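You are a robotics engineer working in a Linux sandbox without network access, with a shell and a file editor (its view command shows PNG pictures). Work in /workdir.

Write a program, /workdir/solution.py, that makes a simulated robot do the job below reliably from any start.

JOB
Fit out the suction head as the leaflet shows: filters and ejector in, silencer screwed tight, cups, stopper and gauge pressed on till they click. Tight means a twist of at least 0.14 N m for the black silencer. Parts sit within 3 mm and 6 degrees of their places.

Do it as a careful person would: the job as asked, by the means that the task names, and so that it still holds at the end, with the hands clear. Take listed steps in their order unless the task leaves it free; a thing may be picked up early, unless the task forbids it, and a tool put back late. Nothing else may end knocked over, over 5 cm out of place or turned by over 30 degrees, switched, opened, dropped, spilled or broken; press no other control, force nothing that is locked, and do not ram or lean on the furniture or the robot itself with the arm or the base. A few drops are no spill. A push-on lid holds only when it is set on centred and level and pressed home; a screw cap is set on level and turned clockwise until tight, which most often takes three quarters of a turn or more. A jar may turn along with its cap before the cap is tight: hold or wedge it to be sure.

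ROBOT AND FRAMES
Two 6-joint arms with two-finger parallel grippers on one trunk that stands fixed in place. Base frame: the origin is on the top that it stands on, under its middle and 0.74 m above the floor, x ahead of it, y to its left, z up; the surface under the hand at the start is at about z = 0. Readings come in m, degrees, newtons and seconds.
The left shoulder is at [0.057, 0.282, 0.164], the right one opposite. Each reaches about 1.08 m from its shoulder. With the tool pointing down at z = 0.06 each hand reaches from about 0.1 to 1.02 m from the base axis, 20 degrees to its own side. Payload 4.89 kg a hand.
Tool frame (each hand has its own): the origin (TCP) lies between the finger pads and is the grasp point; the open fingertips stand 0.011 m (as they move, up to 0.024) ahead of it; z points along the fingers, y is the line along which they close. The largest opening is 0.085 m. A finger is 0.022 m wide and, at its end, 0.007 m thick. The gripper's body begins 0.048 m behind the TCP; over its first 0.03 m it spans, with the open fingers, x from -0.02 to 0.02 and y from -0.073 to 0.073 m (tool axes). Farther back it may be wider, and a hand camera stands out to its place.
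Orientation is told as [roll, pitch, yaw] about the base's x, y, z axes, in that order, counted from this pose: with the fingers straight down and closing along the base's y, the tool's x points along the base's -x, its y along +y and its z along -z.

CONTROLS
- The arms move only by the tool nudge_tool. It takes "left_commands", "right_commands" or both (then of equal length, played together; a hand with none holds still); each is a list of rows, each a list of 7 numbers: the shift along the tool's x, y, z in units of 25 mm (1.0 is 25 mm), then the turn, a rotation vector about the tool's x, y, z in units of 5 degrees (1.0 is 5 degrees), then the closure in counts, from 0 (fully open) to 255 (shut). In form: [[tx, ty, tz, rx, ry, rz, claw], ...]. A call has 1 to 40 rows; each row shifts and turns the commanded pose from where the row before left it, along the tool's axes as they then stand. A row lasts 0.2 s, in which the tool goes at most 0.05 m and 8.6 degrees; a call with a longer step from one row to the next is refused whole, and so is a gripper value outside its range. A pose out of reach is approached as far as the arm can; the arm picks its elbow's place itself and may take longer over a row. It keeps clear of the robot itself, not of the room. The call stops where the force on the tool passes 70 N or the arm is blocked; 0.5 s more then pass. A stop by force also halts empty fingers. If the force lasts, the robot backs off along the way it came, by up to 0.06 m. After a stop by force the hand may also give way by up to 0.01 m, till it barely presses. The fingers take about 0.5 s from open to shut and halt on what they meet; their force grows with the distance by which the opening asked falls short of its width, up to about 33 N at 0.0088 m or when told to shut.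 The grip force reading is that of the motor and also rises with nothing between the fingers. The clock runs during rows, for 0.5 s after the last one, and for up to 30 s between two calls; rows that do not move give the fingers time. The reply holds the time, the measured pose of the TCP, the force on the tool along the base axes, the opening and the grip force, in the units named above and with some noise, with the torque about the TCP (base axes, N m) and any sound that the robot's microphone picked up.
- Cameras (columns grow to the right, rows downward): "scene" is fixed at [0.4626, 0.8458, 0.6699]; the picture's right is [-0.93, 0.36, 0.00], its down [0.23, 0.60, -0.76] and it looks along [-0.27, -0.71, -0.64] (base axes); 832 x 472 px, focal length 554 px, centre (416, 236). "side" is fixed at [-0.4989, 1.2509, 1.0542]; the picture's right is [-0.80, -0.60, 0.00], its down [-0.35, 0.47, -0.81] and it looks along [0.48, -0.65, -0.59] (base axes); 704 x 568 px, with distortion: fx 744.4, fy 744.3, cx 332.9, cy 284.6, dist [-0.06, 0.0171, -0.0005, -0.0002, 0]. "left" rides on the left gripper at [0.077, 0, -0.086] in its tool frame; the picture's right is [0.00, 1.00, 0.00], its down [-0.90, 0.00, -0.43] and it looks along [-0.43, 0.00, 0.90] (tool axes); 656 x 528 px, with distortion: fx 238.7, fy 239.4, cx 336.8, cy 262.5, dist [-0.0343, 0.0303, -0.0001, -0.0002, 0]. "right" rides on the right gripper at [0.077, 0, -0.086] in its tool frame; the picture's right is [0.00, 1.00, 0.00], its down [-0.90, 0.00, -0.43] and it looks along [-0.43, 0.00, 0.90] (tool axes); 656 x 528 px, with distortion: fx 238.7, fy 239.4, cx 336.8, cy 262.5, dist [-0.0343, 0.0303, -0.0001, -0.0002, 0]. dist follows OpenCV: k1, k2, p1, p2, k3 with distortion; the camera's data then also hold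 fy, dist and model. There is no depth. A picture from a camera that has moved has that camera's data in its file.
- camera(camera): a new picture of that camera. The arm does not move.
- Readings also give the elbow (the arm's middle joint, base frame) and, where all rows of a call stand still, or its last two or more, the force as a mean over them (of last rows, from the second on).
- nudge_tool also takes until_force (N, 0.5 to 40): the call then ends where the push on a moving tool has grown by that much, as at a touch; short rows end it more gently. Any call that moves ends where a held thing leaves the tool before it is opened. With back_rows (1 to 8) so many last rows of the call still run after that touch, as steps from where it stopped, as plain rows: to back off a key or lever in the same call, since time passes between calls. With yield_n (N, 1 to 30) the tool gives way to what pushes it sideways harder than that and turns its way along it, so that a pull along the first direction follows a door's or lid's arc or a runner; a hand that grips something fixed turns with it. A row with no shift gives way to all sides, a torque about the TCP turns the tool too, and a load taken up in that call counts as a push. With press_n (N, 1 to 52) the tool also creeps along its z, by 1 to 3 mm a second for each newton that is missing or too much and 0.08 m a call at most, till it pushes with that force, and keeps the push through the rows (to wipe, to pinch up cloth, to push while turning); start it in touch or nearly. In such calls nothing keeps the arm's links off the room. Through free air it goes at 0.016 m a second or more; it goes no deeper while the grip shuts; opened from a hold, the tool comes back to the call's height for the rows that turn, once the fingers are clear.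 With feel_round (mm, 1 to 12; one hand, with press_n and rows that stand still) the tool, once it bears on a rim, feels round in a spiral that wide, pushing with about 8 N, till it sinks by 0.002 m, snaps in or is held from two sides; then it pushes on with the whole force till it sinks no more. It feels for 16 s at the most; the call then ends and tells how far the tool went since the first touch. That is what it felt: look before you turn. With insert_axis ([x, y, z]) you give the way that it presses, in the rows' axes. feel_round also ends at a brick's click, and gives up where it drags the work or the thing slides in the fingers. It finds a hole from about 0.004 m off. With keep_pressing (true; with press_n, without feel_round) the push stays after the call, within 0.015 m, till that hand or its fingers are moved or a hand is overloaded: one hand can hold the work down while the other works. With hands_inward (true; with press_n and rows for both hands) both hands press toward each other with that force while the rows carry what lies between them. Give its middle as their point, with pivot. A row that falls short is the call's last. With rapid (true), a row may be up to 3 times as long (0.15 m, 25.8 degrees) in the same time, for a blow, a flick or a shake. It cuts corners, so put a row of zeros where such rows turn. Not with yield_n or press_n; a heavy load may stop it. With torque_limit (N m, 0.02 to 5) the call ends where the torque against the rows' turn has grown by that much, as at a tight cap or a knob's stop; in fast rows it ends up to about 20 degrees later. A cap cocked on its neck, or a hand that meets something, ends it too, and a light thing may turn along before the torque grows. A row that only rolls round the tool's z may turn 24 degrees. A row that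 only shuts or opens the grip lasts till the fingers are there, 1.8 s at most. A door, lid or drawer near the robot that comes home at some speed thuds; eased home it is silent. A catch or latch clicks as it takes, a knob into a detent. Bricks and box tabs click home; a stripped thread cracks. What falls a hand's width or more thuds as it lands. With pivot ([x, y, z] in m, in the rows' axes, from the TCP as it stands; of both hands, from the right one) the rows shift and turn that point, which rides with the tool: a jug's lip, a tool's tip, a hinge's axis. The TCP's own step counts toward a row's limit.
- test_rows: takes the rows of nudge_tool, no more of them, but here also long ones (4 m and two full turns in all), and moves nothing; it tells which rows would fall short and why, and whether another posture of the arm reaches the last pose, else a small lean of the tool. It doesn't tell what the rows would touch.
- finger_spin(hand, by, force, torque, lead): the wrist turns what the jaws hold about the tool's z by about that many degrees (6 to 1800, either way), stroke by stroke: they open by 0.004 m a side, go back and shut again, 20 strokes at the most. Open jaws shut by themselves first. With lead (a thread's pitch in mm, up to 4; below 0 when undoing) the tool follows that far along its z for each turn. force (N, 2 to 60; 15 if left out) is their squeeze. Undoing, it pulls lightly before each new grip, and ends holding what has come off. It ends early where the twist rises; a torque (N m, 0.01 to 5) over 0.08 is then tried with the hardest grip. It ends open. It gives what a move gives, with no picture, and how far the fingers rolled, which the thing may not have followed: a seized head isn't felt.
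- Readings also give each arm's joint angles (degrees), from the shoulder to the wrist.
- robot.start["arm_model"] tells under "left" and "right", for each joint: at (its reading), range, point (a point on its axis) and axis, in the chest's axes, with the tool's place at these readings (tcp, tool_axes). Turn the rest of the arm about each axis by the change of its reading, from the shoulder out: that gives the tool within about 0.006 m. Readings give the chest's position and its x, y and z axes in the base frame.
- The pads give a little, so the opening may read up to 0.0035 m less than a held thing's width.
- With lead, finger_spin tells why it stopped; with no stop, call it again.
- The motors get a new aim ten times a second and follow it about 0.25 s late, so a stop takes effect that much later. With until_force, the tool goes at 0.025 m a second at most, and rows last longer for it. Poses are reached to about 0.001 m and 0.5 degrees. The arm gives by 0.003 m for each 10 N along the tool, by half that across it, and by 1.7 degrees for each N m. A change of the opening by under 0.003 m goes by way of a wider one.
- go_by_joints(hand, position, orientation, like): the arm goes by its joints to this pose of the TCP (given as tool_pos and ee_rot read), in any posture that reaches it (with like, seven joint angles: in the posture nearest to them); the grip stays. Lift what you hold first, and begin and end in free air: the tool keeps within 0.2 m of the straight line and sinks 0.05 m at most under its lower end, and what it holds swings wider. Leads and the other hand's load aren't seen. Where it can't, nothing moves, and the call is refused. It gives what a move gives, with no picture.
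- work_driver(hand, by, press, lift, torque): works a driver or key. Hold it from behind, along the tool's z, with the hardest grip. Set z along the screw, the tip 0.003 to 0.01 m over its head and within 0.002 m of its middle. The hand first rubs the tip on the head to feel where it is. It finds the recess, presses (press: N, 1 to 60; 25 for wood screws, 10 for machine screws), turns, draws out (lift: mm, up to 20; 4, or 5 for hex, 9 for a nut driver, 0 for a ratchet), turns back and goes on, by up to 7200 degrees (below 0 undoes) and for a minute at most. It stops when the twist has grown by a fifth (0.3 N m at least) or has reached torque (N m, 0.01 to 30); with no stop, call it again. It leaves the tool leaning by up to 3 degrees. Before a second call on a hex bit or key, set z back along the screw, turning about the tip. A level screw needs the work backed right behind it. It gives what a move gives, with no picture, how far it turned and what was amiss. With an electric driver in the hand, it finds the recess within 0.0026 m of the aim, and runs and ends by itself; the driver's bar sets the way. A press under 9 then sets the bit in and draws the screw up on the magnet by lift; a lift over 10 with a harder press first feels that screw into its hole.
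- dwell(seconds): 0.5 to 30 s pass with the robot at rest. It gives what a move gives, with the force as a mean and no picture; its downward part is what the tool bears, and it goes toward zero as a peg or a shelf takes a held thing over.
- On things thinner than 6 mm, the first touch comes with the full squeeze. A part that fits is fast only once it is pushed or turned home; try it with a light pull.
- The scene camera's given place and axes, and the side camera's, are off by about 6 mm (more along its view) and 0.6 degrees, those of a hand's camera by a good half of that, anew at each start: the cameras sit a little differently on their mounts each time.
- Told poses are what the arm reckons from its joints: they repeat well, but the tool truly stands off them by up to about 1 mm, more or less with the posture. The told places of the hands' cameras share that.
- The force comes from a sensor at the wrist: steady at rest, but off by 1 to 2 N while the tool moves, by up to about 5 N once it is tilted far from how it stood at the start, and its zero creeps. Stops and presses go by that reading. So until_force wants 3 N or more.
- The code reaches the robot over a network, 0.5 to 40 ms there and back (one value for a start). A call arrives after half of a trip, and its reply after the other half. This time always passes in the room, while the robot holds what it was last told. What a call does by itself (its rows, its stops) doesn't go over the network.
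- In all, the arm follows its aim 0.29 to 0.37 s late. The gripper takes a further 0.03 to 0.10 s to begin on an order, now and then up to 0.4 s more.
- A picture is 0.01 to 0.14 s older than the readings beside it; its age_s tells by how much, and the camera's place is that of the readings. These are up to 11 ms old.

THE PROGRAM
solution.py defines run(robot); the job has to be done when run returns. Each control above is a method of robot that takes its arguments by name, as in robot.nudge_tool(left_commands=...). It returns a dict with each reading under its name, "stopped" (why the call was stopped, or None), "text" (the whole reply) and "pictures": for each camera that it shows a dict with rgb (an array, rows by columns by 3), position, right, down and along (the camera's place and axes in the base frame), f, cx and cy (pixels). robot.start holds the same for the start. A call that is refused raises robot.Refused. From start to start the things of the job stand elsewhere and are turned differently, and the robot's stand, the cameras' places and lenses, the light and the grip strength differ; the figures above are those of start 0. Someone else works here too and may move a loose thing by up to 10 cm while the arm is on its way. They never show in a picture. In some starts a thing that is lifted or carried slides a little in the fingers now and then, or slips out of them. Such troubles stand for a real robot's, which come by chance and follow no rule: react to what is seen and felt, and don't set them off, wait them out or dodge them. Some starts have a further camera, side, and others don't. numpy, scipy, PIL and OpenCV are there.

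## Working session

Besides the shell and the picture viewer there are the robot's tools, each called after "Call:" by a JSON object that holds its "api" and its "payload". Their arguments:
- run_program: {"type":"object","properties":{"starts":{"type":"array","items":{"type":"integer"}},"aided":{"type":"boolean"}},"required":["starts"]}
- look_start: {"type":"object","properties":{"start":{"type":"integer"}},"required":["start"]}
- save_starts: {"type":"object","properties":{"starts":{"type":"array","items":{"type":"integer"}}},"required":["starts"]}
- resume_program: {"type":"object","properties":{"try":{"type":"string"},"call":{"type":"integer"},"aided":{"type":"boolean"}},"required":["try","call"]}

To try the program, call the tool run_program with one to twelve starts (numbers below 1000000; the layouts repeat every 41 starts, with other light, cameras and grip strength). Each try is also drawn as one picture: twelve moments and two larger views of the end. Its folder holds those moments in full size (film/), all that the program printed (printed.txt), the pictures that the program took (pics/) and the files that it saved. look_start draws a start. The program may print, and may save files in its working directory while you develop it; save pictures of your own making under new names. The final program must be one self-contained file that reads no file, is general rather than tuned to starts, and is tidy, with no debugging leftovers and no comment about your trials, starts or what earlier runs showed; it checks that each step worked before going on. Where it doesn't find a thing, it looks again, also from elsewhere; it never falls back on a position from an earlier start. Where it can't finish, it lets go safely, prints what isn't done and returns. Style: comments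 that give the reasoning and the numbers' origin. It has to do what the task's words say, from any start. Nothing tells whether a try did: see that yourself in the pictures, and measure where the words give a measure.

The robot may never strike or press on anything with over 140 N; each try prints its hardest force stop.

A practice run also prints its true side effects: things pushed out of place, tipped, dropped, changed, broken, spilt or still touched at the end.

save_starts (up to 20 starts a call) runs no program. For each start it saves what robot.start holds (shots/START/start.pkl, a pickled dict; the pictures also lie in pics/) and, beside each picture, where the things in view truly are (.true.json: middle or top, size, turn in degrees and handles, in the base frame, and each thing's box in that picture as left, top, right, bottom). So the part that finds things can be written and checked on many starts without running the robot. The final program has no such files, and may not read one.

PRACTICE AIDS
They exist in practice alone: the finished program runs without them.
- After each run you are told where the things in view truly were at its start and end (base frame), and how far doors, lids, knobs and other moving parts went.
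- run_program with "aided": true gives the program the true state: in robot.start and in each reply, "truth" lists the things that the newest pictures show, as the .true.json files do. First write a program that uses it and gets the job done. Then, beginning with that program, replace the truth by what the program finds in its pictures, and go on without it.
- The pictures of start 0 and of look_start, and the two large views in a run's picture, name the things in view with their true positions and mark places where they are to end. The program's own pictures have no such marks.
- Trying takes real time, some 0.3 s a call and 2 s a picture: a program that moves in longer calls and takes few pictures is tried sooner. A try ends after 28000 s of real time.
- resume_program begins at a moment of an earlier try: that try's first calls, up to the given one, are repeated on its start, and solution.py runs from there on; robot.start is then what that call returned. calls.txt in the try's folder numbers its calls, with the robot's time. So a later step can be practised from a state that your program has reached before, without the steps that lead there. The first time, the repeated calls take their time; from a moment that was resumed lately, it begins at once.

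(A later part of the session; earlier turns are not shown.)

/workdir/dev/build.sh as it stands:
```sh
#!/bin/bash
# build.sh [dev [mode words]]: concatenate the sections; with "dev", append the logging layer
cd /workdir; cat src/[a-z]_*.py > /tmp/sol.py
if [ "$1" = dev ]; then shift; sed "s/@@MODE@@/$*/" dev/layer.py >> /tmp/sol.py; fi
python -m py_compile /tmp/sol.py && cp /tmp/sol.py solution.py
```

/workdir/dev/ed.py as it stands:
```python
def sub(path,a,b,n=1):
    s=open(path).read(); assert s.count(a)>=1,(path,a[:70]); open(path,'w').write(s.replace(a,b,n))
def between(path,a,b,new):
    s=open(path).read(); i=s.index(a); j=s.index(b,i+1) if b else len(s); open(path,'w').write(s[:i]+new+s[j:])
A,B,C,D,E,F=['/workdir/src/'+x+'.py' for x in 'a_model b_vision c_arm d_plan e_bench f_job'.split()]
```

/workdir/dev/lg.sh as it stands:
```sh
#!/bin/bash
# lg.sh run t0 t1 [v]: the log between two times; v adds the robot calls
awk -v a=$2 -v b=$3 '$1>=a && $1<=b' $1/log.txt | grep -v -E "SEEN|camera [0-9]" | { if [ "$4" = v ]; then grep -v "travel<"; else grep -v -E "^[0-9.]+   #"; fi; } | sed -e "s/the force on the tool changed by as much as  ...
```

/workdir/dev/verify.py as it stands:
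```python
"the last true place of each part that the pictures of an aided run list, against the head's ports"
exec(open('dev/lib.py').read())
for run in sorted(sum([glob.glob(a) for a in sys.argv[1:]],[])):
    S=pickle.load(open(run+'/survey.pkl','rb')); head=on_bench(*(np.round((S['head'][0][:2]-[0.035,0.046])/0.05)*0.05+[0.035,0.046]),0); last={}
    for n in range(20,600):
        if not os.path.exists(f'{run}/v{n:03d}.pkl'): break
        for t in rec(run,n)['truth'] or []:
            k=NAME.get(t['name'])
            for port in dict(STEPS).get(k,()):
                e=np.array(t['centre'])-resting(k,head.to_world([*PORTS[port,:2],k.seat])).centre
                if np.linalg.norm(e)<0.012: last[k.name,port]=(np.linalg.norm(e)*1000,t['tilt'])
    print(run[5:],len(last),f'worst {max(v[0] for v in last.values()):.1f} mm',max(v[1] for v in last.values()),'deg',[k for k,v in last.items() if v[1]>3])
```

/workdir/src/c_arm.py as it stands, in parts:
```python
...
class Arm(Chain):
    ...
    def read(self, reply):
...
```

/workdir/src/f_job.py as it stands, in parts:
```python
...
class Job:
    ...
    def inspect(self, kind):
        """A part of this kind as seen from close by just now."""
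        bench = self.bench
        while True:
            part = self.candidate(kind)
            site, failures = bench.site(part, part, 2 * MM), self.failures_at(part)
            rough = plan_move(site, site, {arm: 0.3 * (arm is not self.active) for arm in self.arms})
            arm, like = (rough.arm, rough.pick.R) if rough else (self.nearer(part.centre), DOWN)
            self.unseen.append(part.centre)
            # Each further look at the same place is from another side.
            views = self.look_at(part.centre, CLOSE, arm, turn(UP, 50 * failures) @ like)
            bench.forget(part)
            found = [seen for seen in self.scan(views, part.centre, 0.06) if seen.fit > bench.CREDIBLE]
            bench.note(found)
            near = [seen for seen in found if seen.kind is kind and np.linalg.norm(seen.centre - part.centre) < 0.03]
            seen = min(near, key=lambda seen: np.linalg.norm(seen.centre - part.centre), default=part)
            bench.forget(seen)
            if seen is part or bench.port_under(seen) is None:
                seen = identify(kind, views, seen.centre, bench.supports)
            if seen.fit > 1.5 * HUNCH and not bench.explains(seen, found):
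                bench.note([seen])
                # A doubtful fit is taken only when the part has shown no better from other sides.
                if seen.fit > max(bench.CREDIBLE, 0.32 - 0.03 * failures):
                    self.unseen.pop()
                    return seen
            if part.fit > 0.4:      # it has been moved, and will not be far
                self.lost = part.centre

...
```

```bash
cd /workdir; python - <<'E'
exec(open('dev/ed.py').read())
sub(F,'if seen.fit > max(bench.CREDIBLE, 0.32 - 0.03 * failures):','if seen.fit > 0.32 - 0.03 * failures:')
E
dev/build.sh dev; cp -r src src_020; awk 'length>118' src/*.py | head
```

```text
(no output)
```

Call:
{"api": "run_program", "payload": {"starts": [58,53,69,45,56,61,70], "aided": true}}

```text
start 58: the program ran to its end; ended at 1167 s after 634 calls; force stops 0; side effects: none; picture: runs/020_start58/film.png
truly, at the start (base frame, m): white filter middle [0.153, -0.106, 0.012], turned 72.0 degrees; white filter middle [0.386, -0.096, 0.012], turned -50.0 degrees; white filter middle [0.427, -0.203, 0.012], turned -100.0 degrees; white filter middle [0.181, -0.313, 0.012], turned -158.0 degrees; white filter middle [0.438, -0.358, 0.018], turned -8.0 degrees; white filter middle [0.419, -0.137, 0.012], turned -129.0 degrees; green ejector cartridge middle [0.215, -0.239, 0.018], turned 77.0 degrees; large suction cup middle [0.415, 0.101, 0.016], turned -9.0 degrees; small suction cup middle [0.387, 0.048, 0.017], turned 134.0 degrees; large suction cup middle [0.351, -0.029, 0.017], turned -164.0 degrees; large suction cup middle [0.241, 0.28, 0.017], turned 34.0 degrees; small suction cup middle [0.377, -0.19, 0.017], turned 97.0 degrees; large suction cup middle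 [0.45, 0.046, 0.017], turned 44.0 degrees; black silencer middle [0.214, -0.408, 0.019], turned -22.0 degrees; red stopper middle [0.383, -0.322, 0.019], turned -97.0 degrees; vacuum gauge middle [0.369, -0.285, 0.024], turned 87.0 degrees
truly, at the end (base frame, m): white filter middle [0.313, 0.064, 0.051], turned 72.0 degrees; white filter middle [0.257, -0.055, 0.051], turned -33.0 degrees; white filter middle [0.257, 0.005, 0.051], turned -70.0 degrees; white filter middle [0.313, 0.005, 0.051], turned -157.0 degrees; white filter middle [0.257, 0.064, 0.051], turned 66.0 degrees; white filter middle [0.313, -0.054, 0.051], turned -99.0 degrees; green ejector cartridge middle [0.311, -0.112, 0.054], turned 166.0 degrees; large suction cup middle [0.257, -0.054, 0.058], turned -14.0 degrees; small suction cup middle [0.257, 0.005, 0.058], turned 147.0 degrees; large suction cup middle [0.313, -0.054, 0.058], turned 150.0 degrees; large suction cup middle [0.313, 0.064, 0.058], turned 164.0 degrees; small suction cup middle [0.313, 0.005, 0.058], turned 112.0 degrees; large suction cup middle [0.257, 0.064, 0.058], turned 29.0 degrees; black silencer middle [0.311, -0.112, 0.06], turned 101.0 degrees; red stopper middle [0.257, -0.112, 0.051], turned -30.0 degrees; vacuum gauge middle [0.285, -0.168, 0.055], turned -29.0 degrees
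1167 Done: all parts are fitted.

start 53: the program ran to its end; ended at 1008 s after 535 calls; force stops 0; side effects: none; picture: runs/020_start53/film.png
truly, at the start (base frame, m): white filter middle [0.243, -0.341, 0.012], turned -37.0 degrees; white filter middle [0.363, 0.008, 0.012], turned 9.0 degrees; white filter middle [0.357, -0.281, 0.018], turned -51.0 degrees; white filter middle [0.399, -0.002, 0.012], turned -87.0 degrees; white filter middle [0.21, -0.304, 0.012], turned -25.0 degrees; white filter middle [0.38, 0.062, 0.012], turned -99.0 degrees; green ejector cartridge middle [0.42, 0.079, 0.018], turned 7.0 degrees; large suction cup middle [0.45, 0.013, 0.017], turned 81.0 degrees; small suction cup middle [0.36, 0.493, 0.017], turned -23.0 degrees; large suction cup middle [0.181, 0.297, 0.017], turned -32.0 degrees; large suction cup middle [0.471, 0.433, 0.017], turned -31.0 degrees; small suction cup middle [0.459, 0.18, 0.017], turned -156.0 degrees; large suction cup middle [0.251, 0.291, 0.017], turned 62.0 degrees; black silencer middle [0.489, -0.222, 0.019], turned -11.0 degrees; red stopper middle [0.421, -0.394, 0.013], turned -164.0 degrees; vacuum gauge middle [0.277, -0.115, 0.013], turned -156.0 degrees
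truly, at the end (base frame, m): white filter middle [0.257, 0.164, 0.051], turned -47.0 degrees; white filter middle [0.257, 0.046, 0.051], turned 23.0 degrees; white filter middle [0.257, 0.104, 0.051], turned -81.0 degrees; white filter middle [0.313, 0.045, 0.051], turned -72.0 degrees; white filter middle [0.313, 0.105, 0.051], turned -39.0 degrees; white filter middle [0.313, 0.164, 0.051], turned -93.0 degrees; green ejector cartridge middle [0.311, -0.012, 0.054], turned -33.0 degrees; large suction cup middle [0.257, 0.046, 0.058], turned 66.0 degrees; small suction cup middle [0.313, 0.105, 0.058], turned -98.0 degrees; large suction cup middle [0.257, 0.164, 0.058], turned -108.0 degrees; large suction cup middle [0.313, 0.164, 0.058], turned -77.0 degrees; small suction cup middle [0.257, 0.105, 0.058], turned -170.0 degrees; large suction cup middle [0.313, 0.046, 0.058], turned -73.0 degrees; black silencer middle [0.311, -0.012, 0.06], turned 27.0 degrees; red stopper middle [0.257, -0.012, 0.051], turned -58.0 degrees; vacuum gauge middle [0.285, -0.068, 0.055], turned -110.0 degrees
364 Setback: the right arm was stopped on its way.
945 Setback: the right arm was stopped on its way.
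1008 Done: all parts are fitted.

start 69: the program ran to its end; ended at 891 s after 490 calls; force stops 0; side effects: none; picture: runs/020_start69/film.png
truly, at the start (base frame, m): white filter middle [0.26, -0.367, 0.018], turned 137.0 degrees; white filter middle [0.342, -0.225, 0.018], turned -7.0 degrees; white filter middle [0.337, -0.103, 0.012], turned -89.0 degrees; white filter middle [0.439, -0.37, 0.012], turned 178.0 degrees; white filter middle [0.439, -0.081, 0.012], turned -21.0 degrees; white filter middle [0.446, -0.319, 0.012], turned -73.0 degrees; green ejector cartridge middle [0.3, -0.317, 0.024], turned 11.0 degrees; large suction cup middle [0.186, 0.096, 0.017], turned 41.0 degrees; small suction cup middle [0.454, 0.3, 0.017], turned 41.0 degrees; large suction cup middle [0.438, 0.076, 0.017], turned -171.0 degrees; large suction cup middle [0.229, 0.219, 0.017], turned -90.0 degrees; small suction cup middle [0.421, 0.149, 0.017], turned 133.0 degrees; large suction cup middle [0.384, 0.47, 0.017], turned -32.0 degrees; black silencer middle [0.366, 0.047, 0.019], turned -4.0 degrees; red stopper middle [0.116, -0.05, 0.013], turned 129.0 degrees; vacuum gauge middle [0.217, -0.305, 0.023], turned 18.0 degrees
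truly, at the end (base frame, m): white filter middle [0.313, 0.045, 0.051], turned 38.0 degrees; white filter middle [0.314, 0.164, 0.051], turned -147.0 degrees; white filter middle [0.257, 0.164, 0.051], turned -122.0 degrees; white filter middle [0.257, 0.045, 0.051], turned -4.0 degrees; white filter middle [0.258, 0.105, 0.051], turned -13.0 degrees; green ejector cartridge middle [0.311, -0.013, 0.054], turned 56.0 degrees; large suction cup middle [0.257, 0.046, 0.058], turned 26.0 degrees; small suction cup middle [0.313, 0.105, 0.058], turned 10.0 degrees; large suction cup middle [0.257, 0.164, 0.058], turned -171.0 degrees; large suction cup middle [0.313, 0.046, 0.058], turned -90.0 degrees; small suction cup middle [0.257, 0.105, 0.058], turned 118.0 degrees; large suction cup middle [0.313, 0.164, 0.058], turned 96.0 degrees; black silencer middle [0.311, -0.012, 0.06], turned 30.0 degrees; red stopper middle [0.257, -0.012, 0.051], turned 158.0 degrees; vacuum gauge middle [0.285, -0.068, 0.055], turned -178.0 degrees; cup board middle [0.355, 0.325, 0.007], turned -90.0 degrees
659 Setback: the fingers did not close on the silencer.
891 Done: all parts are fitted.

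start 45: the program ran to its end; ended at 947 s after 525 calls; force stops 0; side effects: none; picture: runs/020_start45/film.png
truly, at the start (base frame, m): white filter middle [0.403, 0.078, 0.012], turned 131.0 degrees; white filter middle [0.382, -0.338, 0.012], turned 60.0 degrees; white filter middle [0.281, -0.114, 0.018], turned 1.0 degrees; white filter middle [0.18, -0.071, 0.012], turned 87.0 degrees; white filter middle [0.328, -0.199, 0.018], turned 99.0 degrees; white filter middle [0.207, -0.112, 0.006], turned -91.0 degrees; green ejector cartridge middle [0.353, -0.101, 0.024], turned 5.0 degrees; large suction cup middle [0.133, 0.175, 0.017], turned -105.0 degrees; small suction cup middle [0.172, 0.372, 0.017], turned -40.0 degrees; large suction cup middle [0.26, 0.384, 0.023], turned -17.0 degrees; large suction cup middle [0.387, 0.133, 0.017], turned 51.0 degrees; small suction cup middle [0.403, 0.247, 0.017], turned 125.0 degrees; large suction cup middle [0.37, 0.416, 0.016], turned 96.0 degrees; black silencer middle [0.364, -0.274, 0.025], turned -64.0 degrees; red stopper middle [0.374, -0.046, 0.013], turned 8.0 degrees; vacuum gauge middle [0.222, -0.359, 0.017], turned -148.0 degrees
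truly, at the end (base frame, m): white filter middle [0.208, 0.155, 0.051], turned 175.0 degrees; white filter middle [0.263, 0.214, 0.051], turned -27.0 degrees; white filter middle [0.264, 0.155, 0.051], turned 61.0 degrees; white filter middle [0.263, 0.095, 0.051], turned 103.0 degrees; white filter middle [0.207, 0.215, 0.051], turned 129.0 degrees; white filter middle [0.207, 0.096, 0.051], turned -136.0 degrees; green ejector cartridge middle [0.261, 0.038, 0.054], turned 19.0 degrees; large suction cup middle [0.263, 0.096, 0.058], turned 180.0 degrees; small suction cup middle [0.263, 0.155, 0.058], turned -170.0 degrees; large suction cup middle [0.263, 0.214, 0.058], turned -167.0 degrees; large suction cup middle [0.207, 0.214, 0.058], turned 80.0 degrees; small suction cup middle [0.207, 0.155, 0.058], turned 95.0 degrees; large suction cup middle [0.207, 0.096, 0.058], turned 108.0 degrees; black silencer middle [0.261, 0.038, 0.06], turned -11.0 degrees; red stopper middle [0.207, 0.038, 0.051], turned 35.0 degrees; vacuum gauge middle [0.235, -0.018, 0.055], turned 2.0 degrees
947 Done: all parts are fitted.

start 56: the program ran to its end; ended at 944 s after 555 calls; force stops 0; side effects: none; picture: runs/020_start56/film.png
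truly, at the start (base frame, m): white filter middle [0.213, 0.035, 0.012], turned -63.0 degrees; white filter middle [0.102, -0.206, 0.012], turned 120.0 degrees; white filter middle [0.468, -0.195, 0.012], turned 117.0 degrees; white filter middle [0.515, -0.263, 0.012], turned 172.0 degrees; white filter middle [0.362, -0.029, 0.009], turned 117.0 degrees; white filter middle [0.42, -0.151, 0.018], turned 104.0 degrees; green ejector cartridge middle [0.37, -0.325, 0.018], turned 107.0 degrees; large suction cup middle [0.482, 0.426, 0.017], turned -80.0 degrees; small suction cup middle [0.421, 0.303, 0.017], turned 138.0 degrees; large suction cup middle [0.259, 0.309, 0.017], turned 38.0 degrees; large suction cup middle [0.32, 0.567, 0.017], turned -16.0 degrees; small suction cup middle [0.427, 0.039, 0.017], turned -33.0 degrees; large suction cup middle [0.371, 0.202, 0.017], turned -26.0 degrees; black silencer middle [0.421, -0.018, 0.022], turned -75.0 degrees; red stopper middle [0.484, -0.151, 0.013], turned -6.0 degrees; vacuum gauge middle [0.182, -0.028, 0.017], turned -122.0 degrees
truly, at the end (base frame, m): white filter middle [0.313, 0.146, 0.051], turned -123.0 degrees; white filter middle [0.313, 0.264, 0.051], turned 61.0 degrees; white filter middle [0.313, 0.204, 0.051], turned 164.0 degrees; white filter middle [0.257, 0.263, 0.051], turned 53.0 degrees; white filter middle [0.257, 0.146, 0.051], turned 129.0 degrees; white filter middle [0.258, 0.205, 0.051], turned 178.0 degrees; green ejector cartridge middle [0.311, 0.088, 0.054], turned 152.0 degrees; large suction cup middle [0.313, 0.146, 0.058], turned -125.0 degrees; small suction cup middle [0.257, 0.205, 0.058], turned 139.0 degrees; large suction cup middle [0.257, 0.146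, 0.058], turned -84.0 degrees; large suction cup middle [0.257, 0.264, 0.058], turned -46.0 degrees; small suction cup middle [0.313, 0.205, 0.058], turned -4.0 degrees; large suction cup middle [0.313, 0.264, 0.058], turned -26.0 degrees; black silencer middle [0.311, 0.088, 0.06], turned -116.0 degrees; red stopper middle [0.257, 0.088, 0.051], turned 38.0 degrees; vacuum gauge middle [0.285, 0.032, 0.055], turned -136.0 degrees
452 Setback: the filter does not sit in its place.
944 Done: all parts are fitted.

start 61: the program ran to its end; ended at 777 s after 475 calls; force stops 0; side effects: none; picture: runs/020_start61/film.png
truly, at the start (base frame, m): white filter middle [0.24, -0.33, 0.012], turned 67.0 degrees; white filter middle [0.432, -0.112, 0.012], turned -126.0 degrees; white filter middle [0.302, -0.313, 0.012], turned 154.0 degrees; white filter middle [0.419, -0.244, 0.012], turned 72.0 degrees; white filter middle [0.206, -0.435, 0.012], turned 108.0 degrees; green ejector cartridge middle [0.536, -0.423, 0.018], turned 95.0 degrees; large suction cup middle [0.55, 0.116, 0.017], turned 162.0 degrees; small suction cup middle [0.152, 0.005, 0.017], turned 112.0 degrees; large suction cup middle [0.14, 0.13, 0.017], turned -33.0 degrees; large suction cup middle [0.468, -0.027, 0.017], turned -25.0 degrees; small suction cup middle [0.142, 0.072, 0.017], turned -90.0 degrees; large suction cup middle [0.302, 0.01, 0.017], turned -85.0 degrees; black silencer middle [0.48, -0.358, 0.019], turned -98.0 degrees; red stopper middle [0.395, -0.612, 0.013], turned -45.0 degrees; vacuum gauge middle [0.405, -0.19, 0.017], turned -121.0 degrees; parts bin middle [0.595, -0.68, 0.063], turned -90.0 degrees
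truly, at the end (base frame, m): white filter middle [0.313, -0.095, 0.051], turned -126.0 degrees; white filter middle [0.257, -0.153, 0.051], turned 104.0 degrees; white filter middle [0.314, -0.036, 0.051], turned -141.0 degrees; white filter middle [0.257, -0.036, 0.051], turned 136.0 degrees; green ejector cartridge middle [0.311, -0.212, 0.054], turned 124.0 degrees; large suction cup middle [0.313, -0.036, 0.058], turned -168.0 degrees; small suction cup middle [0.257, -0.095, 0.058], turned 113.0 degrees; large suction cup middle [0.257, -0.036, 0.058], turned 49.0 degrees; large suction cup middle [0.313, -0.154, 0.058], turned -25.0 degrees; small suction cup middle [0.313, -0.095, 0.058], turned -118.0 degrees; large suction cup middle [0.257, -0.154, 0.058], turned -145.0 degrees; black silencer middle [0.311, -0.212, 0.06], turned -63.0 degrees; red stopper middle [0.257, -0.212, 0.051], turned 31.0 degrees; vacuum gauge middle [0.285, -0.268, 0.055], turned -106.0 degrees; filter board middle [0.355, -0.435, 0.011], turned -90.0 degrees; parts bin middle [0.595, -0.68, 0.063], turned -90.0 degrees
777 Done: all parts are fitted.

start 70: the program ran to its end; ended at 1012 s after 576 calls; force stops 0; side effects: none; picture: runs/020_start70/film.png
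truly, at the start (base frame, m): white filter middle [0.229, -0.37, 0.012], turned -122.0 degrees; white filter middle [0.374, 0.102, 0.012], turned 129.0 degrees; white filter middle [0.341, 0.0, 0.012], turned -20.0 degrees; white filter middle [0.438, -0.068, 0.012], turned 16.0 degrees; white filter middle [0.393, 0.069, 0.012], turned -33.0 degrees; white filter middle [0.3, -0.336, 0.018], turned 32.0 degrees; green ejector cartridge middle [0.416, -0.358, 0.005], turned 1.0 degrees; large suction cup middle [0.453, -0.015, 0.017], turned 163.0 degrees; small suction cup middle [0.216, 0.317, 0.017], turned -4.0 degrees; large suction cup middle [0.385, 0.313, 0.023], turned 113.0 degrees; large suction cup middle [0.187, 0.464, 0.017], turned -26.0 degrees; small suction cup middle [0.319, 0.274, 0.023], turned -78.0 degrees; large suction cup middle [0.311, 0.414, 0.017], turned 87.0 degrees; black silencer middle [0.262, -0.139, 0.022], turned 95.0 degrees; red stopper middle [0.375, -0.018, 0.013], turned -65.0 degrees; vacuum gauge middle [0.567, -0.254, 0.017], turned 130.0 degrees
truly, at the end (base frame, m): white filter middle [0.257, 0.164, 0.051], turned 117.0 degrees; white filter middle [0.313, 0.046, 0.051], turned 113.0 degrees; white filter middle [0.314, 0.164, 0.051], turned 41.0 degrees; white filter middle [0.257, 0.104, 0.051], turned 32.0 degrees; white filter middle [0.258, 0.046, 0.051], turned -62.0 degrees; large suction cup middle [0.257, 0.046, 0.058], turned 147.0 degrees; small suction cup middle [0.313, 0.105, 0.058], turned -153.0 degrees; large suction cup middle [0.313, 0.046, 0.058], turned 38.0 degrees; large suction cup middle [0.313, 0.164, 0.058], turned 169.0 degrees; small suction cup middle [0.257, 0.105, 0.058],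 turned -92.0 degrees; large suction cup middle [0.257, 0.164, 0.058], turned -48.0 degrees; black silencer middle [0.311, -0.012, 0.06], turned 151.0 degrees; red stopper middle [0.257, -0.012, 0.051], turned -51.0 degrees; vacuum gauge middle [0.285, -0.068, 0.055], turned -72.0 degrees; parts bin middle [0.595, -0.48, 0.063], turned -90.0 degrees; cup board middle [0.394, 0.262, 0.007], turned -62.0 degrees
1012 Done: all parts are fitted.
```

```bash
cd /workdir; export OMP_NUM_THREADS=1; python dev/verify.py 'runs/020_*'; for r in runs/020_*; do echo "$r $(tail -1 $r/log.txt) cands $(grep -c CAND $r/log.txt) insp $(grep -c INSP $r/log.txt)"; done; W=190 dev/lg.sh runs/020_start53 335 400 v | tail -32;  W=190 dev/lg.sh runs/020_start53 905 990 v | tail -32
```

```text
020_start45 16 worst 1.1 mm 0 deg []
020_start53 16 worst 1.0 mm 0 deg []
020_start56 16 worst 1.0 mm 0 deg []
020_start58 16 worst 1.0 mm 0 deg []
020_start61 16 worst 1.0 mm 0 deg []
020_start69 16 worst 1.0 mm 0 deg []
020_start70 16 worst 1.0 mm 0 deg []
runs/020_start45 946.7 END cpu 234 cands 19 insp 19
runs/020_start53 1007.9 END cpu 335 cands 21 insp 19
runs/020_start56 944.3 END cpu 240 cands 22 insp 20
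runs/020_start58 1166.8 END cpu 332 cands 25 insp 22
runs/020_start61 776.6 END cpu 148 cands 17 insp 16
runs/020_start69 891.4 END cpu 250 cands 18 insp 17
runs/020_start70 1011.6 END cpu 210 cands 22 insp 20
336.3   #212 slide<let_go<fasten<insert r n6  (266.2,169.5,139.6) [-0.1, 14.9, 29.6] F [-1.0, -0.1, -0.2] gap18.7   
339.3 SITS True 7 2 filter (257.3,165.0,51.2) T0 h107 f0.68 vs seat (-0.8,0.2,-0.1) seat err(1.0,0.8,0.3) trueT0
339.3 CAND filter (380.3,63.0,12.2) T0 h0 f0.26
343.9 INSP filter (380.3,63.2,12.2) T0 h0 f0.57 err(0.3,1.2,0.3) trueT0
343.9 PLAN right fit cost2.6 lean0 hold(0.0,0.0,28.0) play14 tilt0 goal 8
361.2   #227 feel<descend<grip r n12 {'until_force': 5} (380.5,63.3,39.7) [-0.1, 0.1, 45.2] F [-0.2, 0.2, -0.1] gap25.6   
362.3   #228 set_fingers<grip<do_steps r n1  (380.5,63.3,39.8) [-0.1, 0.1, 45.2] F [-0.4, 0.3, 0.5] gap12.4   
364.2   #229 slide<do_steps r n8  (380.2,62.8,132.5) [0.4, -0.1, 44.7] F [-0.5, 0.4, 0.4] gap0.0 row8 the held thing left the tool; the commanded pose is now the measured one  
364.2 PRINT Setback: the right arm was stopped on its way.
365.3   #230 set_fingers<recover<do_steps r n1  (380.1,62.7,132.4) [0.4, -0.1, 44.7] F [-0.6, 0.3, 0.2] gap7.9   
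366.5   #231 feel<recover<do_steps r n3 {'until_force': 20} (380.4,63.0,139.8) [0.4, 0.0, 44.7] F [-0.5, 0.6, -0.2] gap7.9   
370.6 CAND filter (380.1,62.5,12.2) T0 h0 f0.65
393.2 INSP filter (380.0,62.8,12.2) T0 h0 f0.50 err(1.0,0.8,0.3) trueT0
393.2 PLAN right fit cost2.6 lean0 hold(0.0,0.0,28.0) play14 tilt0 goal 8
916.0   #481 feel<descend<shove r n11 {'until_force': 5} (304.2,-112.6,27.5) [0.0, -0.2, 179.7] F [0.9, 0.6, -0.2] gap1.6   
921.6   #482 feel<shove<do_steps r n25 {'until_force': 10} (235.4,-112.8,27.7) [0.0, -0.1, -179.8] F [1.0, 0.7, 0.0] gap1.6   
923.9   #483 slide<shove r n8  (234.9,-113.1,128.0) [0.0, -0.1, -179.8] F [0.6, 0.6, -0.5] gap1.6   
923.9 CAND gauge (207.9,-112.8,13.9) T46 h168 f0.50
927.1 INSP gauge (210.9,-114.7,13.5) T46 h160 f0.61 err(-0.1,1.3,0.5) trueT47
927.1 PLAN right fit cost1.5 lean-30 hold(4.2,0.0,22.1) play14 tilt16 goal 0
941.0   #492 feel<descend<grip r n12 {'until_force': 5} (201.7,-111.1,33.9) [0.0, 15.9, 159.7] F [0.3, 0.7, -0.2] gap54.0   
942.6   #493 set_fingers<grip<do_steps r n1  (201.7,-111.0,33.9) [0.0, 15.9, 159.7] F [0.5, 0.3, 0.1] gap39.6   
945.0   #494 slide<do_steps r n7  (201.1,-111.3,133.4) [0.1, 16.1, 160.3] F [0.3, 0.9, -0.6] gap0.0 row7 the held thing left the tool; the commanded pose is now the measured one  
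945.0 PRINT Setback: the right arm was stopped on its way.
946.1   #495 set_fingers<recover<do_steps r n1  (201.1,-111.3,133.4) [0.1, 16.1, 160.3] F [0.3, 1.0, -0.3] gap7.9   
953.4 CAND gauge (246.7,-133.5,13.5) T46 h-69 f0.70
965.4 INSP gauge (246.6,-133.3,13.5) T46 h-69 f0.61 err(1.6,0.7,-0.5) trueT47
965.4 PLAN right fit cost1.8 lean-30 hold(4.2,0.0,24.1) play14 tilt16 goal 0
976.9   #510 feel<descend<grip r n11 {'until_force': 5} (250.1,-143.3,35.5) [-0.5, 16.2, -68.8] F [1.2, 0.9, 0.2] gap54.4   
978.6   #511 set_fingers<grip<do_steps r n1  (250.2,-143.3,35.8) [-0.4, 16.2, -68.8] F [1.5, 1.0, 0.4] gap39.6   
980.6   #512 slide<do_steps r n7  (250.0,-143.5,135.6) [-0.1, 15.8, -68.8] F [1.2, 1.1, -0.5] gap39.6   
984.9 HOLD gauge kept f0.66 was err(0.3,0.4,-0.1) trueT1 T0 seen err(2.2,2.3,0.3) T1 gap39.6
987.0   #516 slide<insert r n5  (278.9,-73.2,98.3) [-0.3, -29.5, 45.0] F [1.4, 0.6, -0.5] gap39.6   
988.9   #517 feel<insert<do_steps r n13 {'until_force': 4} (279.9,-73.1,88.2) [-0.3, -29.4, 45.5] F [1.2, 0.3, -0.2] gap39.6 row7 TOUCH
```

```bash
cd /workdir; W=170 dev/lg.sh runs/020_start58 150 1200 | grep -v -E "SITS True|HOLD" | cut -c1-150; W=170 dev/lg.sh runs/020_start69 600 700;  W=170 dev/lg.sh runs/020_start56 405 500
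```

```text
181.8 CAND filter (418.3,-135.4,12.2) T0 h0 f0.48
187.0 INSP filter (418.0,-135.7,12.2) T0 h0 f0.58 err(-1.0,1.3,0.3) trueT0
187.0 PLAN right fit cost2.2 lean0 hold(0.0,0.0,28.0) play14 tilt0 goal 4
215.6 CAND filter (426.1,-202.2,12.2) T0 h0 f0.52
220.1 INSP filter (425.7,-201.8,12.2) T0 h0 f0.61 err(-1.3,1.2,0.3) trueT0
220.1 PLAN right fit cost2.2 lean0 hold(0.0,0.0,28.0) play14 tilt0 goal 5
269.6 CAND filter (180.8,-311.5,12.2) T0 h0 f0.46
276.5 INSP filter (180.2,-312.9,12.2) T0 h0 f0.50 err(-0.8,0.1,0.3) trueT0
276.5 PLAN right fit cost5.5 lean30 hold(0.8,0.0,27.1) play14 tilt30 goal 6
311.0 CAND filter (436.8,-357.1,18.3) T0 h0 f0.87
316.7 INSP filter (437.1,-357.1,18.3) T0 h0 f0.75 err(-0.9,0.9,0.3) trueT0
316.7 PLAN right fit cost2.2 lean0 hold(0.0,0.0,28.0) play14 tilt0 goal 7
345.0 CAND filter (4.6,-698.6,6.1) T90 h1 f0.31
410.8 CAND filter (151.2,-105.4,12.2) T0 h0 f0.47
420.0 INSP filter (151.4,-105.0,12.2) T0 h0 f0.54 err(-1.6,1.0,0.3) trueT0
420.0 PLAN right fit cost2.2 lean0 hold(0.0,0.0,28.0) play14 tilt0 goal 8
446.7 CAND small cup (386.5,48.3,16.8) T0 h0 f0.75
450.9 INSP small cup (385.8,48.3,16.8) T0 h0 f0.60 err(-1.2,0.3,-0.2) trueT0
450.9 PLAN right fit cost0.6 lean0 hold(0.0,0.0,22.7) play14 tilt0 goal 5
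499.8 CAND small cup (375.7,-188.6,16.8) T0 h0 f0.59
504.3 INSP small cup (375.3,-188.7,16.8) T0 h0 f0.57 err(-1.7,1.3,-0.2) trueT0
504.3 PLAN right fit cost0.4 lean0 hold(0.0,0.0,22.7) play14 tilt0 goal 6
551.7 CAND large cup (413.5,101.3,16.4) T87 h-83 f0.92
561.1 INSP large cup (414.5,101.1,16.4) T87 h-83 f0.64 err(-0.5,0.1,0.4) trueT85
561.1 PLAN left fit cost4.4 lean-60 hold(5.8,0.0,22.1) play14 tilt27 goal 3
594.6 CAND large cup (350.6,-27.7,16.8) T0 h0 f0.59
599.8 INSP large cup (351.3,-28.5,17.3) T0 h0 f0.66 err(0.3,0.5,0.3) trueT0
599.8 PLAN left fit cost0.9 lean0 hold(0.0,0.0,22.0) play14 tilt0 goal 4
629.0 CAND large cup (449.7,46.1,16.8) T0 h0 f0.91
633.1 INSP large cup (449.8,46.1,16.8) T0 h0 f0.89 err(-0.2,0.1,-0.2) trueT0
633.1 PLAN left fit cost0.5 lean0 hold(0.0,0.0,22.0) play14 tilt0 goal 7
651.6 CAND large cup (241.1,281.9,16.8) T0 h0 f0.94
666.3 CAND large cup (174.1,238.9,16.4) T87 h-144 f0.67
671.4 INSP large cup (174.3,238.9,16.4) T87 h-144 f0.60 err(0.3,1.9,0.4) trueT85
671.4 PLAN left fit cost3.6 lean-45 hold(4.7,0.0,22.0) play14 tilt42 goal 8
701.2 CAND ejector (214.1,-238.2,18.0) T0 h0 f0.74
709.2 INSP ejector (214.2,-237.9,18.0) T0 h0 f0.88 err(-0.8,1.1,0.0) trueT0
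709.2 PLAN right fit cost1.2 lean-15 hold(2.2,0.0,29.7) play14 tilt15 goal 2
739.5 CAND silencer (643.9,-501.9,14.1) T92 h155 f0.36
747.4 CAND silencer (222.3,-411.2,19.1) T38 h-31 f0.27
753.1 INSP silencer (213.0,-406.7,19.0) T0 h0 f1.00 err(-1.0,1.3,0.0) trueT0
753.1 PLAN right turn cost1.9 lean-30 hold(1.5,0.0,23.5) play14 tilt30 goal silencer (360.0,-500.0,19.0) T0 h0 f0.00
779.9 CAND silencer (360.0,-500.0,19.0) T0 h0 f1.00
783.9 INSP silencer (359.4,-501.5,19.0) T0 h0 f0.88 err(-1.6,1.5,0.0) trueT0
783.9 PLAN right fit cost0.3 lean0 hold(0.0,0.0,23.9) play14 tilt0 goal 2
893.6 CAND stopper (381.5,-322.7,19.0) T0 h0 f0.59
899.8 INSP stopper (382.2,-320.6,19.0) T180 h0 f0.90 err(-0.8,1.4,0.0) trueT180
899.8 PLAN right free OTHER gauge (367.8,-280.8,24.3) T0 h0 f0.41 cost0.5 lean0 hold(0.0,0.0,23.2) play14 tilt0 goal gauge (367.8,-280.8,24.3) T0 h0 f
947.1 CAND stopper (382.2,-320.6,19.0) T180 h0 f0.90
952.4 INSP stopper (382.0,-320.7,19.0) T180 h0 f0.89 err(-1.0,1.3,0.0) trueT180
952.4 PLAN right free cost7.5 lean-150 hold(-4.2,0.0,20.7) play14 tilt30 goal stopper (382.0,-320.7,19.0) T180 h0 f0.89
982.7 CAND stopper (400.0,-500.0,13.0) T180 h0 f1.00
987.9 INSP stopper (399.6,-498.3,13.0) T180 h22 f0.93 err(-1.4,0.7,0.0) trueT180
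987.9 PLAN right turn cost6.1 lean-120 hold(-2.2,0.0,18.7) play14 tilt60 goal stopper (400.0,-500.0,17.2) T115 h0 f0.00
1017.8 CAND stopper (400.0,-500.0,17.2) T115 h0 f1.00
1021.1 INSP stopper (395.2,-498.3,7.8) T90 h-1 f0.83 err(-0.8,0.7,-0.2) trueT90
1021.1 PLAN right turn cost1.1 lean-90 hold(5.5,0.0,21.5) play14 tilt0 goal stopper (400.0,-500.0,7.8) T90 h45 f0.00
1041.1 CAND stopper (400.0,-500.0,7.8) T90 h45 f1.00
1045.8 INSP stopper (399.4,-497.9,7.8) T90 h45 f0.85 err(-0.6,1.1,-0.2) trueT90
1045.8 PLAN right turn cost7.3 lean-45 hold(-0.1,0.0,25.4) play14 tilt45 goal stopper (400.0,-500.0,13.0) T0 h0 f0.00
1079.7 CAND stopper (400.0,-500.0,13.0) T0 h0 f1.00
1084.9 INSP stopper (399.7,-494.9,13.0) T0 h0 f0.82 err(-1.3,1.1,0.0) trueT0
1084.9 PLAN right fit cost1.5 lean0 hold(0.0,0.0,25.5) play14 tilt0 goal 1
1111.2 CAND gauge (420.0,-160.0,16.5) T0 h0 f1.00
1115.5 INSP gauge (414.8,-159.2,13.5) T46 h-170 f0.52 err(-1.2,0.8,-0.5) trueT47
1115.5 PLAN right fit cost1.8 lean-30 hold(4.2,0.0,22.1) play14 tilt16 goal 0
1166.8 PRINT Done: all parts are fitted.
1166.8 END cpu 332
608.4 HOLD ejector was err(1.0,1.2,0.3) trueT1 T0 gap10.9
620.4 SITS True 2 2 ejector (311.5,-13.2,53.6) T3 h44 f0.85 vs seat (-0.5,-0.8,-0.4) seat err(1.0,0.6,0.0) trueT0
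620.4 CAND silencer (190.6,-311.1,25.2) T180 h0 f0.47
625.6 INSP silencer (200.3,-332.6,28.5) T7 h-66 f0.32 err(-165.7,-379.6,9.5) trueT0
625.6 PLAN right turn cost3.1 lean30 hold(-8.5,0.0,23.5) play14 tilt26 goal silencer (360.0,-400.0,19.0) T0 h0 f0.00
658.6 PRINT Setback: the fingers did not close on the silencer.
664.2 CAND silencer (366.9,47.4,19.0) T0 h0 f0.92
669.4 INSP silencer (366.9,47.1,19.0) T0 h0 f1.00 err(0.9,0.1,0.0) trueT0
669.4 PLAN right fit cost0.6 lean0 hold(0.0,0.0,23.9) play14 tilt0 goal 2
699.7 HOLD silencer kept f1.00 was err(0.2,1.1,-0.4) trueT0 T0 seen err(1.4,0.6,-0.6) T1 gap28.1
407.2 INSP filter (515.9,-261.3,12.2) T0 h0 f0.50 err(0.9,1.7,0.3) trueT0
407.2 PLAN right fit cost4.7 lean-15 hold(-2.3,0.0,27.8) play14 tilt15 goal 7
431.3 HOLD filter was err(1.3,-0.4,0.2) trueT0 T0 gap12.5
451.6 SITS False 7 2 filter (258.7,265.7,53.8) T1 h79 f0.53 vs seat (1.1,0.1,2.5) seat err(0.5,2.6,0.3) trueT0
451.6 PRINT Setback: the filter does not sit in its place.
451.6 CAND filter (258.7,265.7,53.8) T1 h79 f0.53
461.9 INSP filter (256.7,263.9,51.7) T0 h76 f0.64 err(-0.3,0.9,0.7) trueT0
466.8 SITS True 7 2 filter (256.9,263.7,51.5) T1 h100 f0.68 vs seat (-0.2,-0.6,0.3) seat err(0.1,1.4,0.2) trueT0
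466.8 CAND filter (299.8,13.3,41.0) T63 h-171 f0.32
472.0 CAND filter (102.2,-204.3,12.2) T0 h0 f0.34
485.3 INSP filter (102.6,-204.5,12.2) T0 h0 f0.61 err(0.6,1.5,0.3) trueT0
485.3 PLAN right fit cost5.9 lean30 hold(0.8,0.0,27.1) play14 tilt30 goal 8
499.3 HOLD filter was err(0.5,0.3,-0.3) trueT1 T0 gap12.5
```

```bash
cd /workdir; cat src/c_arm.py
```

```text
# ---------------------------------------------------------------------- arms

DOWN = np.diag([-1.0, 1, -1])       # the tool's axes when its three angles read 0
JOINT_RANGE = np.array([(-170, -95, 2, -66, -170, -175), (170, 112, 164, 273, 170, 175)])
FOOT = np.array([0.06, -0.42, 0.164])       # where the right arm's first two axes meet
UPPER, FORE, ASIDE, WRIST, HAND = 0.425, 0.392, 0.134, 0.1, 0.242       # from its arm_model


class Chain:
    """An arm's kinematics, elbow up. The left arm is the right one's mirror image."""

    def __init__(self, side):
        self.mirror = np.array([1, -side, 1])

    def forward(self, joints):
        """The tool's pose, and the links as (start, end, radius)."""
        q = np.radians(joints)
        out, aside = heading(joints[0]), heading(joints[0] + 90)

        def lean(by):
            return np.sin(by) * out + np.cos(by) * UP

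        elbow = FOOT + UPPER * lean(q[1])
        knuckle = elbow + FORE * lean(q[1] + q[2])
        ahead = lean(q[1] + q[2] - q[3] + np.pi / 2)
        wrist = knuckle + ASIDE * aside + WRIST * ahead
        z = np.cos(q[4]) * aside - np.sin(q[4]) * lean(q[1] + q[2] - q[3])
        x = -ahead * np.cos(q[5]) - cross(z, ahead) * np.sin(q[5])
        # The upper arm stands 0.138 m aside; the joints' housings overhang by about their radius.
        links = [(FOOT - 0.07 * UP, FOOT + 0.065 * UP, 0.062), (FOOT, FOOT + 0.205 * aside, 0.062),
                 (FOOT + 0.138 * aside, elbow + 0.138 * aside, 0.056),
                 (elbow - 0.04 * aside, elbow + 0.205 * aside, 0.07),
                 (elbow, knuckle, 0.046), (knuckle - 0.05 * aside, knuckle + ASIDE * aside, 0.042),
                 (wrist - (WRIST + 0.055) * ahead, wrist, 0.042),
                 (wrist - 0.055 * z, wrist + (HAND - 0.1) * z, 0.042)]
        axes = np.column_stack([x, cross(z, x), z]) * np.outer(self.mirror, self.mirror)
        return (Pose((wrist + HAND * z) * self.mirror, axes),
                [(start * self.mirror, end * self.mirror, radius) for start, end, radius in links])

    def inverse(self, pose):
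        """The joint angles for a pose, or None where it is out of reach."""
        x, _, z = (pose.R * np.outer(self.mirror, self.mirror)).T
        wrist = pose.p * self.mirror - HAND * z - FOOT
        if np.hypot(*wrist[:2]) < 1.5 * ASIDE:
            return None
        first = np.degrees(np.arctan2(wrist[1], wrist[0]) - np.arcsin(ASIDE / np.hypot(*wrist[:2])))
        out, aside = heading(first), heading(first + 90)
        ahead = unit(cross(z, aside))
        far, high = (wrist - WRIST * ahead) @ out, (wrist - WRIST * ahead)[2]
        bend = np.arccos(np.clip((far ** 2 + high ** 2 - UPPER ** 2 - FORE ** 2) / (2 * UPPER * FORE), -1, 1))
        second = np.arctan2(far, high) - np.arctan2(FORE * np.sin(bend), UPPER + FORE * np.cos(bend))
        joints = np.r_[first, np.degrees([second, bend, second + bend - np.arctan2(-ahead[2], ahead @ out),
                                          np.arccos(z @ aside), np.arctan2(-x @ cross(z, ahead), -x @ ahead)])]
        # Keep off the stops, from folding up, and from where two axes line up and the arm whirls.
        inside = (joints > JOINT_RANGE[0] + 3).all() and (joints < JOINT_RANGE[1] - 3).all()
        return joints if inside and 15 < joints[2] < 157 and 20 < joints[4] < 160 else None

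    def leeway(self, joints):
        """By how much the hand keeps further than 30 mm from its own arm.

        That is about where the robot begins to refuse a pose. The forearm may be 15 mm nearer.
        """
        pose, links = self.forward(joints)
        hand, (middles, radii) = pose.to_world(GRIPPER), balls(links[5:])
        points, radii = np.vstack([hand, middles]), np.r_[np.zeros(len(hand)), radii]
        near = min((rod(*link).distance(points) - radii).min() for link in links[:3])
        return min(near, rod(*links[4]).distance(hand).min() + 0.015) - 0.03

    def reach(self, pose):
        """Like inverse, but also None where the hand comes too near its own arm."""
        joints = self.inverse(pose)
        return joints if joints is not None and self.leeway(joints) > 0 else None

    def rooms(self, path, solids, hand):
        """The least clearance on a path, up to 0.04 m, of the links and of these points of the hand.

        A third figure keeps the hand over any part that was moved unseen: with the usual
        margins it then passes 0.045 m over the bench, and no part is taller than 0.04 m.
        """
        poses, links = zip(*map(self.forward, path))
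        middles, radii = balls([link for posture in links for link in posture[2:]])
        points = np.vstack([pose.to_world(hand) for pose in poses])
        return np.array([(clearance(solids, middles, 0.11) - radii).min(),
                         clearance(solids, points, 0.04).min(), points[:, 2].min() - 0.03])

    def room(self, joints, solids, hand):
        return self.rooms([joints], solids, hand).min()

    def sweep(self, stops):
        """Joint angles from stop to stop, close enough together for one row each."""
        path = []
        for start, end in zip(stops, stops[1:]):
            poses = [self.forward(joints)[0] for joints in np.linspace(start, end, 9)]
            count = 8 * max(row_count(a, b, ROW) for a, b in zip(poses, poses[1:]))
            path += list(np.linspace(start, end, int(count) + 2)[1:])
        return path


def balls(links):
    """Middles and radii of balls that fill the links."""
    middles, radii = [], []
    for start, end, radius in links:
        length = np.sqrt((end - start) @ (end - start))
        count = int(length / 0.04) + 1
        along = 0.6 * radius + (length - 1.2 * radius) * np.arange(count) / max(count - 1, 1)
        middles.append(start + along[:, None] * (end - start) / length)
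        radii += [radius] * count
    return np.vstack(middles), np.array(radii)


ROW = 0.045     # the longest step, a tenth under the limit; 8 degrees go with it


def twist(start, end):
    """The rotation vector from one pose to another, in the first one's axes, in degrees."""
    return Rotation.from_matrix(start.R.T @ end.R).as_rotvec(degrees=True)


def row_count(start, end, step):
    return max(np.linalg.norm(end.p - start.p) / step, np.linalg.norm(twist(start, end)) / 8 * ROW / step)


def line(start, end, step):
    count = int(row_count(start, end, step)) + 1
    spin = twist(start, end)
    return [Pose(start.p + share * (end.p - start.p), start.R @ turn(spin, share))
            for share in np.arange(1, count + 1) / count]


class Setback(Exception):
    """Something did not work this time, and may be tried again."""


class Refusal(Setback):
    """There is no way to a pose. Nothing has moved, and later plans avoid it."""


class Arm(Chain):
    """One arm. Each move starts from the measured pose, so errors do not add up."""
    WIDE = 0.085

    def __init__(self, robot, name, side):
        super().__init__(side)
        self.robot, self.name, self.side = robot, name, side
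        self.camera = Camera()
        self.head = None            # the head as this arm reckons places
        self.opening = self.WIDE    # what the fingers are told; 0 is the full squeeze
        self.held = None            # the part in the fingers, in the tool's frame
        self.heard = ""
        self.refused = []           # poses that it could not get to
        self.free_height = 0.0      # to which it has to rise after a setback
        # Beside the work and above it, and clear of the right-hand wall.
        self.rest = Pose(np.array([0.40, 0.43 * side, 0.28]), DOWN)
        self.read(robot.start)

    def read(self, reply):
        def reading(key):
            return np.array(reply[f"{self.name}_{key}"])

        self.pose = Pose(reading("tool_pos"), Rotation.from_euler("xyz", reading("ee_rot"), True).as_matrix() @ DOWN)
        self.joints = np.delete(reading("joint angles"), 2)     # the third reading is a dummy
        self.gap, self.force = float(reading("finger_gap")), reading("wrist_force")
        self.heard += str(reply.get("heard", ""))
        return reply

    def solids(self, joints, margin=0.015):
        """The arm as an obstacle. The robot keeps more distance from it than from its mast."""
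        pose, links = self.forward(joints)
        return ([rod(start, end, radius + margin) for start, end, radius in links]
                + [box(pose, (-66, -85, -125), (112, 85, 35))])

    def hand(self):
        """Points on the gripper, as it is and as it will be, and on what it holds."""
        if self.held:
            return np.vstack([PALM, finger_points(self.gap), self.held.rims()])
        return np.vstack([PALM, finger_points(self.gap), finger_points(self.opening)])

    def rows(self, poses):
        claw = 255 * (1 - self.opening / self.WIDE)
        return [[*map(float, start.to_local(end.p) / 0.025), *map(float, twist(start, end) / 5), float(claw)]
                for start, end in zip([self.pose] + poses, poses)]

    def can_follow(self, poses):
        """Ask the robot. It takes 40 rows, but long ones, so the poses are thinned out."""
        poses = poses[::-(len(poses) // 40 + 1)][::-1]
        reply = self.robot.test_rows(**{self.name + "_commands": self.rows(poses)})
        return not any("fall short" in key for key in reply)

    def follow(self, poses, **options):
        """Go through the poses; returns whether the call was stopped on the way."""
        rows = self.rows(poses)
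        for first in range(0, len(rows), 40):
            reply = self.read(self.robot.nudge_tool(**{self.name + "_commands": rows[first:first + 40]}, **options))
            if reply["stopped"] or any("leant on" in key for key in reply):
                return True
        return False

    def glide(self, poses):
        """Move through free air. Two more rows at the end let the lagging arm settle."""
        if self.follow(poses + 2 * poses[-1:]) or np.linalg.norm(self.pose.p - poses[-1].p) > 0.015:
            raise Setback(f"the {self.name} arm was stopped on its way")

    def slide(self, goal, step=0.02):
        self.glide(line(self.pose, goal, step))

    def feel(self, goal, force, step):
        """Go straight for the goal, and return whether that force was met before it."""
        return self.follow(line(self.pose, goal, step) + [goal], until_force=force)

    def set_fingers(self, opening):
        self.opening = opening
        self.follow([self.pose])

    def route(self, goal, solids):
        """A clear way to the goal, by the joints: direct, or higher up, or by way of a hub."""
        hand, end = self.hand(), self.inverse(goal)
        if end is None:
            return None
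        # The way need not be clearer than its ends.
        margins = np.minimum(0.015, self.rooms([self.joints, end], solids, hand) - 2 * MM)
        leeway = min(0, self.leeway(self.joints), self.leeway(end)) - 2 * MM
        hubs = [[]] + [[Pose(np.array([x, y * self.side, z]), DOWN)]
                       for x, y, z in ((0.34, 0.2, 0.2), (0.40, 0.43, 0.28), (0.34, 0.0, 0.3))]
        for hub, rise in itertools.product(hubs, (0, 0.04, 0.1, 0.18)):
            over = [self.pose.moved(rise * UP), *hub, goal.moved(rise * UP)] if rise else hub
            stops = [self.joints] + [self.reach(pose) for pose in over] + [end]
            if all(stop is not None for stop in stops):
                path = self.sweep(stops)
                if (self.rooms(path, solids, hand) >= margins).all() and min(map(self.leeway, path)) > leeway:
                    poses = [self.forward(joints)[0] for joints in path]
                    if self.can_follow(poses):
                        return poses
        return None

    def travel(self, goal, solids):
        """Go there by a clear way. If that is blocked after all, back off the way that it came."""
        start, poses = self.pose, self.route(goal, solids)
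        if poses is None:
            self.refused.append(goal)
            raise Refusal(f"the {self.name} arm found no clear way")
        self.free_height = 0.0
        try:
            self.glide(poses)
        except Setback:
            if not self.has_lost():
                self.refused.append(goal)
                passed = int(np.argmin([row_count(self.pose, pose, ROW) for pose in poses]))
                back = ([start] + poses)[passed::-1][:6]
                self.follow(line(self.pose, back[0], ROW) + back)
            raise
        self.free_height = goal.p[2]

    def has_lost(self):
        return self.held is not None and self.gap < self.held.kind.width / 2

    def was_refused(self, pose):
        """That also goes for the poses near it, and for the way down from it or up."""
        return any(np.linalg.norm((pose.p - other.p) * [1, 1, 0.25]) < 0.03
                   and np.linalg.norm(twist(pose, other)) < 20 for other in self.refused)
```

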